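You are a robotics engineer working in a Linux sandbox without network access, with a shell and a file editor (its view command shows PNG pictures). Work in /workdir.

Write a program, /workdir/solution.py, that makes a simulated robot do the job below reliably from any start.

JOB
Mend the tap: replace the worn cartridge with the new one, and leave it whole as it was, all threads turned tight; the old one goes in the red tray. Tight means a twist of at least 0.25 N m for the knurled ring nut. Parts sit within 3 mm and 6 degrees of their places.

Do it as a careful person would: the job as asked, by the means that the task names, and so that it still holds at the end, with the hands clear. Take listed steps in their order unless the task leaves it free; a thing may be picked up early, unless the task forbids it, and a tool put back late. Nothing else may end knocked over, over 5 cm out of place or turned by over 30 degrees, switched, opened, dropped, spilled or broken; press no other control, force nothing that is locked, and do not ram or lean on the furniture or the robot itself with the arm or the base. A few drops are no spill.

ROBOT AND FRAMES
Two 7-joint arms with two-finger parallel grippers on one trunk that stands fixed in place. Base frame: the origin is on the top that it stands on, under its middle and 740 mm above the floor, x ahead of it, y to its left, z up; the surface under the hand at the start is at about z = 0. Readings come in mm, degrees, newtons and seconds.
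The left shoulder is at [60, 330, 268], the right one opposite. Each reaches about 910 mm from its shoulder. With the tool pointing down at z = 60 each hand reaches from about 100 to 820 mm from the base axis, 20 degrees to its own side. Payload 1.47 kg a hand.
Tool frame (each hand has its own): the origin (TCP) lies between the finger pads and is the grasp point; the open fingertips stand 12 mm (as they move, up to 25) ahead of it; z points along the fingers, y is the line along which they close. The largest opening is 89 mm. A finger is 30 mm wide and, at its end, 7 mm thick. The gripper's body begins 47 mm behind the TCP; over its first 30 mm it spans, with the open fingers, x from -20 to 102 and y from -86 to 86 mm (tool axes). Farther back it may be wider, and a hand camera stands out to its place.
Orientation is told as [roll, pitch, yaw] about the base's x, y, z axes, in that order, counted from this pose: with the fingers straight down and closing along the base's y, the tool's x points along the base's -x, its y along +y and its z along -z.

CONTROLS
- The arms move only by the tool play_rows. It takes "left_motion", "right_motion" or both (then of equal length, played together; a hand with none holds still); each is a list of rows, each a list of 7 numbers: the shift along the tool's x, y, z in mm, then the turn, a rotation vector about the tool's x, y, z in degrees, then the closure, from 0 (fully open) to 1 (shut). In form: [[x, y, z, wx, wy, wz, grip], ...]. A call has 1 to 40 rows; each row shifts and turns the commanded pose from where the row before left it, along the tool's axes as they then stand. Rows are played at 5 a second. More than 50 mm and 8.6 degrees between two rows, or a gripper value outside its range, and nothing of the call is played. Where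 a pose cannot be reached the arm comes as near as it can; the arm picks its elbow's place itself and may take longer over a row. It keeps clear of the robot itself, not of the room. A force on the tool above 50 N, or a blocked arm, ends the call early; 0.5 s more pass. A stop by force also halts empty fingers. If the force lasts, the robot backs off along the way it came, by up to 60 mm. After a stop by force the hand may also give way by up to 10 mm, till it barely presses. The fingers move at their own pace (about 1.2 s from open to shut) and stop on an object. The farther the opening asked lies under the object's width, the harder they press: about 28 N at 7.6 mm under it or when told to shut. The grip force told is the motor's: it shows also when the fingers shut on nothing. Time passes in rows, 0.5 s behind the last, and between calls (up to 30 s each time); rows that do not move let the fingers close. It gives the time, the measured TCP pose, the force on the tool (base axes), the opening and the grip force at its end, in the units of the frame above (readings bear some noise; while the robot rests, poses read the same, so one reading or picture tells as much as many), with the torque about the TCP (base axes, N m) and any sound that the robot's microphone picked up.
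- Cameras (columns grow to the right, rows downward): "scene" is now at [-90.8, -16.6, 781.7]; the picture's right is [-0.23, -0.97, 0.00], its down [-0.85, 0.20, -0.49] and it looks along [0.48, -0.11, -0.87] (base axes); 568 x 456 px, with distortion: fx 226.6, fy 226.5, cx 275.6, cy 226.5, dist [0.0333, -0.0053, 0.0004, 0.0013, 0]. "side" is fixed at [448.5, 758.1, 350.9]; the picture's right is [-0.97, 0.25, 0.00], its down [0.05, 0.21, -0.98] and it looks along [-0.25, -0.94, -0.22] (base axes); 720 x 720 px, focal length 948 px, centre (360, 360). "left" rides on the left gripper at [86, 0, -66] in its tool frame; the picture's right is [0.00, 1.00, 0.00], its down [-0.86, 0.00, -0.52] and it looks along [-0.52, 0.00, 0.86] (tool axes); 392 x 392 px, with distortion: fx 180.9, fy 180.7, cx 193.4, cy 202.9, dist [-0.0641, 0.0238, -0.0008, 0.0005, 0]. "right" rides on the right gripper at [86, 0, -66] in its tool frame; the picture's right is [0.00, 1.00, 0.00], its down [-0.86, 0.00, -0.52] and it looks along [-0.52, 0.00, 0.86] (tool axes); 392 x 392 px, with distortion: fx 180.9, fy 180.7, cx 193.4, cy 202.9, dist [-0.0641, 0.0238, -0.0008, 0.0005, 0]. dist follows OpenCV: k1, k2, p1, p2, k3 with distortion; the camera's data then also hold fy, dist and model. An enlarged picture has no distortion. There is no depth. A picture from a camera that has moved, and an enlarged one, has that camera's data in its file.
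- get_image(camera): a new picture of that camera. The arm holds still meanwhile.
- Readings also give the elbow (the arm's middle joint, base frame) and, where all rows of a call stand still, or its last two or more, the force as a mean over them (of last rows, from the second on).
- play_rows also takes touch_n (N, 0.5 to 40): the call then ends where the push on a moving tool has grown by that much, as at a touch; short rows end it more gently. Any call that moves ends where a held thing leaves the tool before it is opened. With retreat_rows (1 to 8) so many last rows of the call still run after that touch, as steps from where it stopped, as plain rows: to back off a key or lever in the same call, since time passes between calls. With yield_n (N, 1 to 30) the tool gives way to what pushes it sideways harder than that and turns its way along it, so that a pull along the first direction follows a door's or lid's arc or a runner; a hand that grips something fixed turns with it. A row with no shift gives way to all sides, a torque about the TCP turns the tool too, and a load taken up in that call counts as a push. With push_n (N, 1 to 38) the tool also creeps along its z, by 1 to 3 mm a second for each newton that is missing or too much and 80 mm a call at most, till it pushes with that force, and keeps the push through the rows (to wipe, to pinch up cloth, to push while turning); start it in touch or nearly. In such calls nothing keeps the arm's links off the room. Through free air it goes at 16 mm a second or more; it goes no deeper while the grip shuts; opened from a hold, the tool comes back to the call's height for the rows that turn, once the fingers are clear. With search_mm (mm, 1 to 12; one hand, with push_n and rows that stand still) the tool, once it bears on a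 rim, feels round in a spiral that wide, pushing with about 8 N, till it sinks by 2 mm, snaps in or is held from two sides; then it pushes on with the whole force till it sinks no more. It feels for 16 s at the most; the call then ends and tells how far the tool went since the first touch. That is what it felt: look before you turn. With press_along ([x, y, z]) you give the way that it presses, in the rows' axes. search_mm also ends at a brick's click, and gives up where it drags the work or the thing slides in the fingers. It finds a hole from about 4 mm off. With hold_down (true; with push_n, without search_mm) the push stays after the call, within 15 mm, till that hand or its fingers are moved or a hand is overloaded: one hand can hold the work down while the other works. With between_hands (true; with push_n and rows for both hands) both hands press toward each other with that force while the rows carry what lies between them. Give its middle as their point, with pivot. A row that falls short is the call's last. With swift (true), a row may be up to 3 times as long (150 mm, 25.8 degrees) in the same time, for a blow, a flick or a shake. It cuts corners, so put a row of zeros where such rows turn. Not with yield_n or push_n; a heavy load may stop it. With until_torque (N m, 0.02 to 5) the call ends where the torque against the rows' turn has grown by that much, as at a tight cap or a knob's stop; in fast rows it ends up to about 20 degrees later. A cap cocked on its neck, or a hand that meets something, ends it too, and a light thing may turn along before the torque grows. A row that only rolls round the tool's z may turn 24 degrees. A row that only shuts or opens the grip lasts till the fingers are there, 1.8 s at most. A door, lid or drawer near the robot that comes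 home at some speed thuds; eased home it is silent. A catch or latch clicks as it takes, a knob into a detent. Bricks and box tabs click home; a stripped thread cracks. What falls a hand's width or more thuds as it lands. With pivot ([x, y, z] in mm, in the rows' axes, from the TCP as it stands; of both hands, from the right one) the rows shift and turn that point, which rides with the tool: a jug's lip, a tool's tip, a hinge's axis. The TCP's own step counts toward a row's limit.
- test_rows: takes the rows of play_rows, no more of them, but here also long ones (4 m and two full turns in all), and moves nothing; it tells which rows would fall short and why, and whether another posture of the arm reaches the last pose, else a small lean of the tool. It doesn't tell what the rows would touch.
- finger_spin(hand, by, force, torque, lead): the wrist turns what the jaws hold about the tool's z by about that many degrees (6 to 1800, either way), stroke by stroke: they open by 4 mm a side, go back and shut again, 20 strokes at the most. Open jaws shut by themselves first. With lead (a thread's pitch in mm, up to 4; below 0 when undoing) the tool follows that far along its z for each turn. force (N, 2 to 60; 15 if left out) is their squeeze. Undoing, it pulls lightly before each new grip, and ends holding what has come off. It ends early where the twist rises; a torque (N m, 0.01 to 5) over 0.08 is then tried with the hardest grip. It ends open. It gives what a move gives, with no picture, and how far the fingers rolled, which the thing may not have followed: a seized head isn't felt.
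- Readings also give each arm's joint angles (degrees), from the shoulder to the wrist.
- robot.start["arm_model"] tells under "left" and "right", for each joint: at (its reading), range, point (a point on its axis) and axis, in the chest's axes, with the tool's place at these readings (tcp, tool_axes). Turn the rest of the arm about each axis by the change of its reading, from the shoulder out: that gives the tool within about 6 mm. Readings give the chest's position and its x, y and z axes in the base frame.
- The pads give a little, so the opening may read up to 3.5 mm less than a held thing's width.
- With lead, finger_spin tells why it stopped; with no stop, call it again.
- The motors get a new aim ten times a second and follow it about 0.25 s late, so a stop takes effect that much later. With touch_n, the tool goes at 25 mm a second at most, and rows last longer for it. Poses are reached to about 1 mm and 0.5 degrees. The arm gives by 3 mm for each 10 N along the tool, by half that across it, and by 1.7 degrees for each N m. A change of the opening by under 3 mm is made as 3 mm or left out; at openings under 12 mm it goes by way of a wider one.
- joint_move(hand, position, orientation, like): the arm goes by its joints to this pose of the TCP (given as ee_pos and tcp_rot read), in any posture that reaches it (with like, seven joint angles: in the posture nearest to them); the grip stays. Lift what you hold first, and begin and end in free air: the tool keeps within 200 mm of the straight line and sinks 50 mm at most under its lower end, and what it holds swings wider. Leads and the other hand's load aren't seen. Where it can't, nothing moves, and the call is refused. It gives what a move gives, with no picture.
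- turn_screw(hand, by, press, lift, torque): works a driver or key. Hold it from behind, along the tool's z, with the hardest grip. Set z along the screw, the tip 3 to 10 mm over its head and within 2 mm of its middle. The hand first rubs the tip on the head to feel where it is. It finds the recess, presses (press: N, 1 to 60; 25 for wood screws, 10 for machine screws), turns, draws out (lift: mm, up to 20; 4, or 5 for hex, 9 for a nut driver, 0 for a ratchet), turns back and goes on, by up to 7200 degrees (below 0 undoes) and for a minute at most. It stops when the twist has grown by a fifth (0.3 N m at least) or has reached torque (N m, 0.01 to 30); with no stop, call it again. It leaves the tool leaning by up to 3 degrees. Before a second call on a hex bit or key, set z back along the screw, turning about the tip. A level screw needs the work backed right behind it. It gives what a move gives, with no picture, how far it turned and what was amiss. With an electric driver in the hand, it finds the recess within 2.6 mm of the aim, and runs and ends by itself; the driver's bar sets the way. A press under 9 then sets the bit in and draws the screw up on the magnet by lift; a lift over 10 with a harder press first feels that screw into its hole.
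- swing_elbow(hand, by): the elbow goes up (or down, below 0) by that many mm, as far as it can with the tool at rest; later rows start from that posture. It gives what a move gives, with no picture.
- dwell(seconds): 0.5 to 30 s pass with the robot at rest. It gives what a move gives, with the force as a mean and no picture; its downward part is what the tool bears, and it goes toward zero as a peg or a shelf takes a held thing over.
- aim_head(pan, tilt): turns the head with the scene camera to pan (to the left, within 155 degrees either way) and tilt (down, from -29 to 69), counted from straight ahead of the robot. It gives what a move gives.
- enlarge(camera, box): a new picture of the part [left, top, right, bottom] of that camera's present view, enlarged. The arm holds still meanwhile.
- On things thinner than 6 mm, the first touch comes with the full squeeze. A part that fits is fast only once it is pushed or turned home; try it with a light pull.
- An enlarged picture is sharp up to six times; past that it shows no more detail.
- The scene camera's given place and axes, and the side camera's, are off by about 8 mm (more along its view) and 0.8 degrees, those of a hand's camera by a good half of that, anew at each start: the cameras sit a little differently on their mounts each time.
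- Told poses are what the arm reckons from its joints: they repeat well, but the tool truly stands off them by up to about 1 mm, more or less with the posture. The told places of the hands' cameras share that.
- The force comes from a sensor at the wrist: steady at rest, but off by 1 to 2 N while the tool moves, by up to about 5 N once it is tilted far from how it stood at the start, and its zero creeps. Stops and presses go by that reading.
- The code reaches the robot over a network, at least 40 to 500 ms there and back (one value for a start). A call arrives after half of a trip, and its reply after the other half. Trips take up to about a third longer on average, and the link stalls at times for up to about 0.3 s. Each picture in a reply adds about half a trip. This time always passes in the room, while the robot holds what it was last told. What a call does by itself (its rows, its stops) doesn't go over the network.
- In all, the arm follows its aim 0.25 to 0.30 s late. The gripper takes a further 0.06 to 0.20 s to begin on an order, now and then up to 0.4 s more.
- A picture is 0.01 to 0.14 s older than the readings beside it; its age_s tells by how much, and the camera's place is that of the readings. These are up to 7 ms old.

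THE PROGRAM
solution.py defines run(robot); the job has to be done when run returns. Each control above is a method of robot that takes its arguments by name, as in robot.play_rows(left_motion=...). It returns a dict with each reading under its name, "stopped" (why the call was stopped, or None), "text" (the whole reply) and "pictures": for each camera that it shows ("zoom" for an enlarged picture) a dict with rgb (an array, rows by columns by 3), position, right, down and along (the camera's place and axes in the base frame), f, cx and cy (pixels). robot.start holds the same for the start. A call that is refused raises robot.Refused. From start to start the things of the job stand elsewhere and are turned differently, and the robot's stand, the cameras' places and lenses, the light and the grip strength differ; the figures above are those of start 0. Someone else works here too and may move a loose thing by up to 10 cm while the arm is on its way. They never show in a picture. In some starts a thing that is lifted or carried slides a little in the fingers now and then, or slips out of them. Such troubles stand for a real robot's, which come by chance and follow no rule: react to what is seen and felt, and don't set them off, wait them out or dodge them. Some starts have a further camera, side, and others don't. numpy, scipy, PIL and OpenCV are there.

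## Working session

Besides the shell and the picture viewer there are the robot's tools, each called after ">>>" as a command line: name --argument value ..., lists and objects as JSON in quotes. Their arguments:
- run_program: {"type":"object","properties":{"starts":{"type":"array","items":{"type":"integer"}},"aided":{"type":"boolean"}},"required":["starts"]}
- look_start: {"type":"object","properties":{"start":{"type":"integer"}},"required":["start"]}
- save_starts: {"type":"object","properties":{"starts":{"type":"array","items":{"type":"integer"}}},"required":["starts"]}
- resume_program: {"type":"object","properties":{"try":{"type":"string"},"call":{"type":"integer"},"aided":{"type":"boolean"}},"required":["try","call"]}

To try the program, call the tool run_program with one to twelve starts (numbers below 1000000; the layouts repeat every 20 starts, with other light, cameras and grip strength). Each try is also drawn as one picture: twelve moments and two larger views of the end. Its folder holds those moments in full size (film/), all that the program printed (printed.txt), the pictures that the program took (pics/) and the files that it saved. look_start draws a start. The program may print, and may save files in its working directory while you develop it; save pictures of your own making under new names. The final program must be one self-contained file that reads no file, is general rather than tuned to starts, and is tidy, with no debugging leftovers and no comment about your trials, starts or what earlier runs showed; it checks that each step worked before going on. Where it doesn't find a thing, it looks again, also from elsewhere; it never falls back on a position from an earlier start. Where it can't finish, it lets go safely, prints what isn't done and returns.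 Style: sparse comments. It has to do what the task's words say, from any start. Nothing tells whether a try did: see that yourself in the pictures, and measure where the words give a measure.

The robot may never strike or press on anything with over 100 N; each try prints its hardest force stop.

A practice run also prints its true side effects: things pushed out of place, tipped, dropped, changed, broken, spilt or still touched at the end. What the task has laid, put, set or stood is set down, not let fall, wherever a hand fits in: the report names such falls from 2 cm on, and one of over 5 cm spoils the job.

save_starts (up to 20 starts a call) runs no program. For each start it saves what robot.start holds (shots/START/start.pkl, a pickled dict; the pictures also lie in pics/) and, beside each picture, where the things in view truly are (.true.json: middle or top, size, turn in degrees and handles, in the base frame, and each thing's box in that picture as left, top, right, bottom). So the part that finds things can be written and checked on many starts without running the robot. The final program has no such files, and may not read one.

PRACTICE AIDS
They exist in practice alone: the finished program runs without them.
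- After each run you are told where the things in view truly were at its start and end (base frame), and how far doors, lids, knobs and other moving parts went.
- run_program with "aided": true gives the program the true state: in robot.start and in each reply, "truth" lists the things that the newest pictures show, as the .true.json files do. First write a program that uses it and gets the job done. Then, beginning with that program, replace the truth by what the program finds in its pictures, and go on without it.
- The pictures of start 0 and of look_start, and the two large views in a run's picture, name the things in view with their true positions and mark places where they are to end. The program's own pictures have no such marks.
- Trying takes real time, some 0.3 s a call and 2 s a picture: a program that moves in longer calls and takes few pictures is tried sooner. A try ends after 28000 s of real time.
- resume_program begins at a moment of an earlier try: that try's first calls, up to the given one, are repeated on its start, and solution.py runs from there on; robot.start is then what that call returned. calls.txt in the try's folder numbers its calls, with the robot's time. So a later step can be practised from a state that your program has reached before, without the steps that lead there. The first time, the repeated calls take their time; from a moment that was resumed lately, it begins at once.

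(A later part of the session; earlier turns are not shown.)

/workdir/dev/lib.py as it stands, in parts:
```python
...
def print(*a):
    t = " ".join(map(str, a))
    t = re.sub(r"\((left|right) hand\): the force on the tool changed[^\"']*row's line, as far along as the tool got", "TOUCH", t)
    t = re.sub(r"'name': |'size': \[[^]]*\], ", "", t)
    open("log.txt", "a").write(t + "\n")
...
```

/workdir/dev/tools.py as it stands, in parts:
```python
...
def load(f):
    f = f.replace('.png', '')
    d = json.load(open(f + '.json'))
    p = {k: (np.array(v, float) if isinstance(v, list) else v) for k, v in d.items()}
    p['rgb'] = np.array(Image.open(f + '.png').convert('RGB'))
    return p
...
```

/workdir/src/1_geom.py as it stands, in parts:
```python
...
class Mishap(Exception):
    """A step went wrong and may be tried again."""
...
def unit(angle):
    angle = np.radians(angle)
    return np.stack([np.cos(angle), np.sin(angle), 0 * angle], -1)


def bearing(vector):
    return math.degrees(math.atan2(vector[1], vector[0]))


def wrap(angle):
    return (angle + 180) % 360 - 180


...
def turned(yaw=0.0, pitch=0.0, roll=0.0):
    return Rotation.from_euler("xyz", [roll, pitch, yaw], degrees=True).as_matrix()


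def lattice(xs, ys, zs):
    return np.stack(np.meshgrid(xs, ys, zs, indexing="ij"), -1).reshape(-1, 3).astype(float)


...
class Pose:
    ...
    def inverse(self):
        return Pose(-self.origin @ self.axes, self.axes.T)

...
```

```bash
cd /workdir; grep -rhoE "stopped[^']{0,200}" runs/*/log.txt | sed -E 's/[0-9]+/N/g' | sort | uniq -c | sort -rn | head -30; grep -rhE "fall short|out of reach|in reach|leant" runs/*/log.txt | cut -c1-500 | head -12; ls runs/016_start11; head -30 runs/016_start11/calls.txt
```

```text
     49 stopped in row N TOUCH"]
     18 stopped in row N (left hand): the torque grew by the amount asked; the commanded pose is now the measured one False
     10 stopped: it has come off its thread and is still held
     10 stopped in row N (left hand): the force on the tool passed its limit at N N (the readings are from after the stop); the commanded pose is now the measured one
      9 stopped in row N (left hand): the held thing left the tool; the commanded pose is now the measured one
      3 stopped in row N (left hand): the arm was blocked (upper arm on something outside); the commanded pose is now the measured one
      3 stopped
      2 stopped: the twist at the wrist rose to the torque asked for
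      1 stopped: the jaws are shut, and hold nothing
      1 stopped"]: lost(st.get("held", "mixer lever"))
swing: t=7.4 pos=[359.4 199.8 329.8] rpy=[0.  0.1 0.1] cz=330.0 F=[-0.6  0.   0. ] T=[ 0.   -0.08 -0.01] w=88.8 gf=0.0  ['left hand out of reach, approached as far as the arm can: row 1']
!!travel: t=221.9 pos=[360.8 174.6 199.5] rpy=[-0.2  0.  17.1] cz=200.0 F=[-0.1 -0.2  0.1] T=[ 0.03 -0.02 -0.01] w=40.4 gf=0.0  ["left hand out of reach, approached as far as the arm can: row 4 (row 4: the arm would meet the robot's body; short by 33.0 mm and 4.0 degrees)"]
!!short: t=221.9 pos=[360.8 174.6 199.5] rpy=[-0.2  0.  17.1] cz=200.0 F=[-0.1 -0.2  0.1] T=[ 0.03 -0.02 -0.01] w=40.4 gf=0.0  ["left hand out of reach, approached as far as the arm can: row 4 (row 4: the arm would meet the robot's body; short by 33.0 mm and 4.0 degrees)"]
swing: t=9.9 pos=[360.1 200.3 329.8] rpy=[ 0.   0.  -0.1] cz=330.0 F=[0.1 0.2 0.1] T=[-0.03  0.02  0.01] w=88.9 gf=0.1  ['left hand out of reach, approached as far as the arm can: row 1']
!!travel: t=226.7 pos=[255.6  85.8 207.5] rpy=[ 0.  -0.7 -4.2] cz=207.0 F=[ 0.3  0.3 -1. ] T=[-0.06  0.06  0.01] w=43.7 gf=27.9  ["left hand out of reach, approached as far as the arm can: row 3 (row 3: the arm would meet the robot's body; short by 24.0 mm and 5.0 degrees)"]
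!!short: t=228.6 pos=[257.2  86.6  60.4] rpy=[ 0.  -0.8 -4.2] cz=38.0 F=[ 0.3  0.3 -1.1] T=[-0.07  0.04  0.01] w=43.7 gf=27.6  ["left hand out of reach, approached as far as the arm can: row 5 (row 5: the arm would meet the robot's body; short by 23.0 mm and 0.0 degrees)"]
!!travel: t=238.0 pos=[208.1 170.9 177.1] rpy=[-1.2 -1.1 -2.7] cz=200.0 F=[  7.8 -20.2  -0.7] T=[-0.46 -0.09 -0.03] w=43.7 gf=9.8  ["left hand out of reach, approached as far as the arm can: row 4 (row 4: the arm would meet the robot's body; short by 26.0 mm and 0.0 degrees)"]
!!short: t=238.0 pos=[208.1 170.9 177.1] rpy=[-1.2 -1.1 -2.7] cz=200.0 F=[  7.8 -20.2  -0.7] T=[-0.46 -0.09 -0.03] w=43.7 gf=9.8  ["left hand out of reach, approached as far as the arm can: row 4 (row 4: the arm would meet the robot's body; short by 26.0 mm and 0.0 degrees)"]
!!travel: t=262.1 pos=[231.   86.1 215.8] rpy=[-0.9 -1.2 -2.2] cz=215.0 F=[ 0.2  0.4 -0.6] T=[-0.08  0.03  0.02] w=10.9 gf=28.6  ["left hand out of reach, approached as far as the arm can: row 3 (row 3: the arm would meet the robot's body; short by 34.0 mm and 0.0 degrees)"]
swing: t=21.0 pos=[360.1 199.6 329.8] rpy=[0.2 0.3 0.1] cz=330.0 F=[ 0.2 -0.2  0.1] T=[0.04 0.01 0.  ] w=88.8 gf=0.1  ['left hand out of reach, approached as far as the arm can: row 1']
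!!travel: t=225.1 pos=[258.  178.  141.4] rpy=[ 1.3 -1.  10.9] cz=141.4 F=[ 1.2 -0.4  0.5] T=[ 0.07 -0.1  -0.03] w=26.4 gf=0.8  ["left hand out of reach, approached as far as the arm can: row 3 (row 3: the arm would meet the robot's body; short by 7.0 mm and 3.0 degrees)", 'stopped in row 4 (left hand): the held thing left the tool; the commanded pose is now the measured one']
!!short: t=226.0 pos=[261.5 175.6 138. ] rpy=[ 1.3 -1.  10.9] cz=38.0 F=[ 0.1 -0.2  0.6] T=[0.04 0.01 0.02] w=0.0 gf=20.5  ["left hand out of reach, approached as far as the arm can: row 1 (row 1: the arm would meet the robot's body; short by 25.0 mm and 0.0 degrees)"]
calls.txt
film
film.png
log.pkl
log.txt
pics
printed.txt
solution.py
1 1.3 s play_rows
2 3.0 s play_rows
3 5.7 s play_rows
4 6.6 s play_rows
5 8.6 s play_rows
6 9.8 s swing_elbow
7 9.9 s get_image
8 11.2 s aim_head
9 12.7 s play_rows
10 12.8 s get_image
11 14.6 s play_rows
12 15.7 s play_rows
13 15.8 s get_image
14 16.0 s enlarge
15 17.0 s play_rows
16 18.3 s play_rows
17 18.5 s get_image
18 18.7 s enlarge
19 19.7 s play_rows
20 23.4 s play_rows
21 24.3 s play_rows
22 24.4 s get_image
23 24.6 s enlarge
24 25.6 s play_rows
25 29.3 s play_rows
26 30.5 s swing_elbow
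27 31.4 s play_rows
28 31.5 s get_image
29 31.7 s enlarge
30 33.1 s play_rows
```

```bash
cd /workdir; grep -l "blocked" runs/*/log.txt; grep -h -A1 "blocked" runs/*/log.txt | cut -c1-330; echo; grep -l "robot's body" runs/*/log.txt; for r in runs/016_*; do echo $r $(tail -1 $r/calls.txt) $(grep -c '!!' $r/log.txt) $(grep -E '!!(LOST|EXC|MOVED|travel)' $r/log.txt | cut -c1-300| head -3); done; python3 -c "
import pickle
L=pickle.load(open('runs/016_start11/log.pkl','rb')); print(L[3]['T'])"; sed -n 1,40p runs/017_start11/log.txt | cut -c1-220
```

```text
runs/014_start10/log.txt
!!short: t=281.6 pos=[438.1 284.7 312.9] rpy=[-0.4 -0.5 59.5] cz=312.9 F=[ 0.3 -0.1  0.5] T=[0.03 0.04 0.  ] w=40.0 gf=0.1  ["left hand out of reach, approached as far as the arm can: row 1 (row 1: the arm would meet the robot's body; short by 9.0 mm and 0.0 degrees)", 'the left upper arm leant on something, up to 31 N', 'stops 
!!touch: t=283.6 pos=[435.4 285.9 313.5] rpy=[-1.3 -0.6 59.8] cz=313.5 F=[ 0.9 -0.3  0.4] T=[0.04 0.11 0.01] w=40.0 gf=0.1  ['the left upper arm leant on something, up to 73 N', 'hardest press of base, trunk or arm so far: 72 N', 'stops so far: 2', 'stopped in row 1 (left hand): the arm was blocked (upper arm on something outsid
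new cartridge: in hand [128.54  70.54 311.05] yaw 133 tilt 0 0.0 22.8
!!LOST new cartridge: t=287.7 pos=[432.5 286.9 314.2] rpy=[-2.1 -0.4 60.3] cz=314.2 F=[ 0.4 -0.1  0.4] T=[0.02 0.08 0.01] w=0.0 gf=22.6  ["left hand out of reach, approached as far as the arm can: row 2 (row 2: the arm would meet the robot's body; short by 11.0 mm and 0.0 degrees)", 'the left upper arm leant on something, up to 
!!travel: t=288.7 pos=[431.7 286.1 314.3] rpy=[-2.1 -0.4 60.3] cz=314.2 F=[ 0.6 -0.3  0.5] T=[0.04 0.1  0.02] w=0.0 gf=23.0  ["left hand out of reach, approached as far as the arm can: row 1 (row 1: the arm would meet the robot's body; short by 22.0 mm and 6.0 degrees)", 'the left upper arm leant on something, up to 10 N', 'hard

runs/014_start0/log.txt
runs/014_start1/log.txt
runs/014_start10/log.txt
runs/014_start3/log.txt
runs/014_start4/log.txt
runs/014_start5/log.txt
runs/014_start6/log.txt
runs/014_start7/log.txt
runs/014_start8/log.txt
runs/014_start9/log.txt
runs/016_start11 393 580.1 s play_rows 6
runs/016_start13 387 603.8 s play_rows 4
runs/016_start14 274 354.9 s get_image 7 !!LOST knurled ring nut: t=352.0 pos=[449.6 7.5 60.7] rpy=[ -0.3 0.2 139.9] cz=60.7 F=[-0.3 -0.1 -0.4] T=[ 0.01 -0.04 0. ] w=23.0 gf=1.6 ['stopped in row 1 (left hand): the held thing left the tool; the commanded pose is now the measured one'] !!EXC ost(st["held"]) L.show("!!LOST " + name); print("!!", truth(robot.get_image(camera="left")).get(name)); robot.dwell(seconds=2); look("lost"); T.update(truth(robot.get_image(camera="scene"))); print("!!", T[name]); raise RuntimeError("lost")
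runs/016_start16 395 596.7 s play_rows 6
runs/016_start17 452 720.6 s play_rows 5 !!MOVED mixer lever [ 271.75 -150.01 0. ] [ 310.21 -117.85 0. ]
runs/016_start18 397 573.4 s play_rows 4
runs/016_start19 167 273.2 s play_rows 3 !!EXC ll last):
runs/016_start20 417 661.2 s play_rows 4
runs/016_start21 172 235.3 s play_rows 5 !!EXC Traceback (most recent call last):
runs/016_start23 179 258.0 s play_rows 4 !!travel: t=255.8 pos=[ 131.3 -121.5 200.8] rpy=[ 0.1 0. 45.9] cz=207.0 F=[-0.1 -0.1 -0.9] T=[ 0. -0.03 0.01] w=45.0 gf=27.2 ['left hand out of reach, approached as far as the arm can: row 10 (row 10: the arm would meet the other arm; short by 14.0 mm and 8.0 degrees)'] !!EXC ll last):
runs/016_start27 179 254.9 s get_image 7 !!LOST worn cartridge: t=251.8 pos=[169.8 150.6 196.1] rpy=[-0.1 -0.3 -0.4] cz=200.0 F=[ 0.1 -0.1 -9.4] T=[-0.12 -0.08 -0.02] w=10.8 gf=27.9 !!EXC ettap(118) L.show("!!LOST " + name); print("!!", truth(robot.get_image(camera="left")).get(name)); robot.dwell(seconds=2); look("lost"); T.update(truth(robot.get_image(camera="scene"))); print("!!", T[name]); raise RuntimeError("lost")
runs/016_start8 431 592.3 s play_rows 4
{'new cartridge': {'name': 'new cartridge', 'centre': [353.0, 4.0, 39.0], 'size': [30.0, 33.0, 78.0], 'yaw': -16.0, 'tilt': 0, 'foot_top_z': [0.0, 78.0]}, 'chrome dome': {'name': 'chrome dome', 'centre': [270.0, 100.0, 122.0], 'size': [51.0, 51.0, 33.0], 'yaw': -90.0, 'tilt': 0, 'foot_top_z': [105.0, 138.0]}, 'mixer lever': {'name': 'mixer lever', 'centre': [236.0, 100.0, 158.0], 'size': [42.0, 109.0, 27.0], 'yaw': -90.0, 'tilt': 0, 'foot_top_z': [144.0, 171.0]}, 'worn cartridge': {'name': 'worn cartridge', 'centre': [268.0, 100.0, 121.0], 'size': [30.0, 33.0, 78.0], 'yaw': -90.0, 'tilt': 0, 'foot_top_z': [82.0, 160.0]}, 'scrap': {'name':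 'scrap', 'top': [339.0, -123.0, 4.0], 'size': [124.0, 94.0], 'yaw': 143.0}, 'leaflet': {'name': 'leaflet', 'centre': [536.0, 139.0, 133.0], 'size': [420.0, 193.0, 265.0], 'yaw': -90.0, 'tilt': 0, 'foot_top_z': [0.0, 265.0]}, 'red tray': {'name': 'red tray', 'centre': [339.0, -123.0, 13.0], 'size': [130.0, 100.0, 25.0], 'yaw': 143.0, 'tilt': 0, 'foot_top_z': [0.0, 25.0]}}
start: t=455.1 pos=[269.6  99.6 139.4] rpy=[   0.3    0.  -146.7] cz=139.4 F=[ 3.6 -2.8  0.8] T=[-0.01 -0.03  0.03] w=44.0 gf=27.7  
near: t=459.4 pos=[270.  100.5 139.1] rpy=[  0.2   0.  107.3] cz=139.4 F=[3.6 0.6 0.6] T=[ 0.01 -0.03  0.04] w=43.5 gf=27.6  
-254.2 0.0 [-0.02 -0.03  0.04] [ 0.02 -0.02 -0.01] [3.7 0.8 0.7] 43.5 (-13.0, [108.0, 126.0]) False
-255.7 0.1 [ 0.01 -0.02  0.04] [ 0.   -0.01  0.03] [3.7 1.2 0.7] 43.5 (-15.0, [108.0, 126.0]) False
-257.2 0.0 [ 0.02 -0.03  0.06] [ 0.01 -0.03 -0.02] [3.3 1.2 0.7] 43.5 (-16.0, [108.0, 126.0]) False
-258.7 0.0 [0.07 0.02 0.12] [-0.06  0.    0.02] [3.1 1.1 0.4] 43.5 (-18.0, [108.0, 126.0]) False
-260.2 0.1 [-0.12 -0.07  0.03] [-0.01 -0.07 -0.04] [2.5 0.6 0.6] 43.5 (-19.0, [108.0, 126.0]) False
-261.7 0.1 [-0.05 -0.06  0.18] [-0.06 -0.08  0.  ] [3.  0.2 0.7] 43.5 (-21.0, [108.0, 126.0]) False
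-263.2 0.1 [0.03 0.07 0.25] [ 0.05 -0.05  0.2 ] [3.5 0.1 0.5] 43.5 (-22.0, [108.0, 126.0]) False
-264.7 0.1 [-0.01 -0.06  0.27] [-0.01 -0.28  0.25] [3.4 0.  0.3] 43.5 (-24.0, [108.0, 126.0]) False
-266.2 0.3 [-0.01  0.03  0.4 ] [-0.05 -0.05  0.3 ] [2.9 1.1 0.5] 43.5 (-25.0, [108.0, 126.0]) False
-267.7 0.5 [-0.04 -0.14  0.44] [-0.02  0.07  0.33] [3.2 1.6 0.4] 43.5 (-26.0, [108.0, 126.0]) False
-269.2 0.7 [-0.06 -0.15  0.43] [ 0.04 -0.03  0.34] [3.9 0.6 0.6] 43.5 (-28.0, [108.0, 126.0]) False
-270.7 0.9 [-0.04 -0.03  0.48] [ 0.04 -0.07  0.46] [5.9 1.5 0.5] 43.5 (-29.0, [108.0, 126.0]) False
open: t=495.7 pos=[270.3 100.5 139. ] rpy=[ 0.4  0.  90.2] cz=139.4 F=[-0.3  0.2  0.4] T=[-0.01 -0.05  0.  ] w=56.4 gf=0.0  
(-29.0, [108.0, 126.0])
regrip: t=497.8 pos=[270.3 100.5 139.1] rpy=[ 0.3  0.  90.2] cz=139.4 F=[-0.1  0.1  0.5] T=[-0.06 -0.12 -0.04] w=43.5 gf=27.3  
(-29.0, [108.0, 126.0])
-271.7 0.9 [0.08 0.03 0.71] [-0.08 -0.02  0.46] [2.6 1.1 0.4] 43.5 (-30.0, [108.0, 126.0]) False
back
-270.7 -0.1 [0.07 0.07 0.02] [ 0.04 -0.08 -0.04] [7.2 1.3 0.4] 43.5 (-30.0, [108.0, 126.0]) False
-269.7 -0.4 [ 0.04 -0.02 -0.23] [ 0.03  0.   -0.17] [6.5 2.1 0.4] 43.5 (-30.0, [108.0, 126.0]) False
-268.7 -0.8 [ 0.14  0.06 -0.3 ] [-0.05 -0.09 -0.27] [4.5 1.4 0.4] 43.5 (-29.0, [108.0, 126.0]) False
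-267.7 -1.0 [ 0.01 -0.03 -0.52] [-0.07  0.   -0.51] [4.7 1.4 0.4] 43.5 (-29.0, [108.0, 126.0]) False
-266.7 -0.9 [-0.06 -0.15 -0.63] [ 0.15 -0.64 -0.05] [3.6 1.1 0.3] 43.5 (-28.0, [108.0, 126.0]) False
-265.7 -0.8 [-0.13  0.15 -0.54] [ 0.18 -0.15 -0.05] [3.8 0.9 0.3] 43.5 (-27.0, [108.0, 126.0]) False
-264.7 -0.5 [-0.15  0.2  -0.44] [-0.15  0.19 -0.27] [3.7 1.1 0.4] 43.5 (-26.0, [108.0, 126.0]) False
-263.7 -0.7 [ 0.09 -0.2  -0.14] [-0.17  0.1  -0.31] [3.2 1.5 0.4] 43.5 (-25.0, [108.0, 126.0]) False
-262.7 -0.3 [-0.18  0.29 -0.32] [-0.16  0.42 -0.23] [4.  1.2 0.6] 43.5 (-23.0, [108.0, 126.0]) False
-261.7 -0.2 [0.   0.02 0.04] [ 0.07 -0.16  0.2 ] [4.3 0.6 0.6] 43.5 (-22.0, [108.0, 126.0]) False
before spin: t=532.9 pos=[268.7  99.6 138.8] rpy=[  0.1  -0.1 128.3] cz=139.4 F=[-0.1  0.4  0.3] T=[-0.07 -0.03  0.  ] w=56.4 gf=0.0  
[ 51.1 -24.1  -3.4 156.   -1.7  48.2  -2.6]
spin: t=546.4 pos=[269.8 100.4 138.9] rpy=[  0.   -0.1 123.9] cz=139.4 F=[-0.2  0.4  0.5] T=[-0.05 -0.05  0.01] w=65.1 gf=0.0  ['fingers rolled: 0.0', 'strokes: 2', 'stopped: the twist at the wrist rose to the torque ask
[ 51.1 -24.1  -3.6 155.9  -2.   48.2  -6.9] (-27.0, [108.0, 126.0])
t: 546.4
left_ee_pos: [269.8, 100.4, 138.9]
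left_tcp_rot: [0.0, -0.1, 123.9]
left_contact_force: [-0.2, 0.4, 0.5]
left_mean force: [-0.13, 0.49, 0.53]
left_ft_torque: [-0.05, -0.05, 0.01]
```

```bash
cd /workdir; cat > src/3_arm.py <<'EOF'


# Arms. A stance is a hand's place with its yaw, pitch and roll; the yaw counts whole turns of the wrist.
# A hand's frame is its tool frame turned upright, so that its camera stands out along -x.

TOOL = np.diag([-1.0, 1.0, -1.0])
SHOULDER = np.array([60.0, 330.0, 0.0])
EYE = np.array([-86.0, 0.0, 66.0])
WIDEST = 88.8
FINGERTIPS = 25


def stance(point, yaw, pitch=0.0):
    return np.array([*point, yaw, pitch, 0.0])


def frame(place):
    return Pose(place[:3], turned(*place[3:]))


def raised(place, by):
    return place + stance(by * UP, 0)


def carried(place, old, new):
    """A stance moved along with a thing that went from an old pose to a new one."""
    change = new @ old.inverse()
    return stance(change(place[:3]), place[3] + change.heading, place[4])


def easy_yaw(point):
    """The yaw at which the left wrist stands in the middle of its range."""
    return 180 + bearing(point[:3] - SHOULDER)


def hull(opening):
    """Points on a hand, its camera and its wrist, in the hand's frame."""
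    blocks = ((-20, 20, 45, [47]), (-38, 38, 50, [77, 120, 160]), (-104, -70, 20, [47, 75, 100]),
              (-50, 50, 50, [200, 250]))
    points = [lattice(np.linspace(x0, x1, 3), np.linspace(-y, y, 4), zs) for x0, x1, y, zs in blocks]
    for out, z in ((0, -24), (12, -24), (12, -5), (24, 22), (21, 42), (42, 42), (42, 77)):
        points.append(lattice((-15, 0, 15), (-opening / 2 - out, opening / 2 + out), [z]))
    return np.vstack(points)


class Arm:
    def __init__(self, robot, side):
        self.robot, self.side, self.reply = robot, side, robot.start
        self.opening, self.sounds = self.width, ""
        self.aim = np.zeros(6)
        if side == "left":
            self.aim[3] = easy_yaw(self.position) + self.read("joint angles")[6]
        self.aim = self.measured

    def read(self, name):
        return np.array(self.reply[f"{self.side}_{name}"], float)

    @property
    def position(self):
        return self.read("ee_pos")

    @property
    def force(self):
        return self.read("contact_force")

    @property
    def width(self):
        return float(self.read("gripper_width"))

    @property
    def measured(self):
        roll, pitch, yaw = self.read("tcp_rot")
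        return np.array([*self.position, self.aim[3] + wrap(yaw - self.aim[3]), pitch, roll])

    @property
    def hand(self):
        return frame(self.measured)

    def call(self, control, **arguments):
        self.reply = getattr(self.robot, control)(**arguments)
        self.sounds += self.reply.get("heard", "")
        return self.reply

    def rows(self, start, goal, step, turn):
        change = goal - start
        count = math.ceil(max(np.linalg.norm(change[:3]) / step, np.abs(change[3:]).sum() / turn, 1))
        frames = [frame(place) for place in np.linspace(start, goal, count + 1)]
        moves = [before.inverse() @ after for before, after in zip(frames, frames[1:])]
        return [[*TOOL @ move.origin, *TOOL @ Rotation.from_matrix(move.axes).as_rotvec(degrees=True),
                 1 - self.opening / WIDEST] for move in moves]

    def can_follow(self, places):
        legs = zip([self.aim, *places], places)
        rows = [row for start, goal in legs for row in self.rows(start, goal, 120, 45)]
        return "fall short" not in self.robot.test_rows(**{f"{self.side}_motion": rows})["text"]

    def move(self, goal, step=35, turn=8, hold=0, **guard):
        """Go straight to a stance. True if the guard, a touch or a twist, ended the move."""
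        rows = self.rows(self.aim, goal, step, turn) + self.rows(goal, goal, step, turn) * hold
        for first in range(0, len(rows), 40):
            reply = self.call("play_rows", **{f"{self.side}_motion": rows[first:first + 40]}, **guard)
            self.aim = self.aim + (goal - self.aim) * min(1, 40 / (len(rows) - first))
            if reply["stopped"]:
                self.aim = self.measured
                if guard and "asked" in reply["stopped"]:
                    return True
                raise Mishap(reply["stopped"])
        return False

    def reach(self, goal, within=0.5, **pace):
        """Go to a stance in free air, and correct by the readings."""
        self.move(goal, hold=1, **pace)
        for _ in range(2):
            if np.abs(self.measured - goal).max() < within:
                return
            self.aim = self.measured
            self.move(goal, hold=1, **pace)
        if np.abs(self.measured - goal).max() > within + 2:
            self.aim = self.measured
            raise Mishap("the arm fell short")

    def rest(self, rows=1):
        self.move(self.aim, hold=rows - 1)

    def jaws(self, opening):
        self.opening = min(opening, WIDEST)
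        self.rest(3)

    def bear(self, height, limit, zero):
        """Push or pull toward a height in small steps, giving way sideways, up to a force or a sound."""
        way, heard = np.sign(height - self.position[2]), self.sounds
        for _ in range(45):
            force = self.force - zero
            if way * (height - self.position[2]) < 0.3 or abs(force[2]) > limit or self.sounds != heard:
                return
            self.move(self.aim + stance(0.1 * force * FLAT + 2 * way * UP, 0), hold=2)

    def relax(self):
        self.move(self.measured, hold=1)

    def raise_elbow(self):
        """Bring the left elbow back over the line from shoulder to hand when it has drifted sideways."""
        if abs((self.read("elbow") - SHOULDER) @ unit(easy_yaw(self.position) + 90)) > 70:
            self.call("swing_elbow", hand=self.side, by=150)
EOF
grep -rh "heard" runs/017_start11/log.txt runs/016_start11/log.txt | head -3 | cut -c1-50; grep -rh "TOUCH\|as much as" dev/lib.py | cut -c1-300
```

```text
pull mixer lever k=4 peak=15.5 moved=8.4: t=50.2 p
pull chrome dome k=4 peak=16.2 moved=8.7: t=85.6 p
press chrome dome k=14 peak=29.9 moved=-1.3: t=526
    t = re.sub(r"\((left|right) hand\): the force on the tool changed[^\"']*row's line, as far along as the tool got", "TOUCH", t)
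        print(f"{tag}: t={s.r['t']:.1f} pos={s.pos} rpy={s.rpy} cz={s.p[2]:.1f} F={s.force} T={s.torque} w={s.width} gf={s.gf} ", [e.replace("(right hand): the force on the tool changed by as much as was asked; the commanded pose now lies on the row's line, as far along as the tool got","TOUCH")[:26
```

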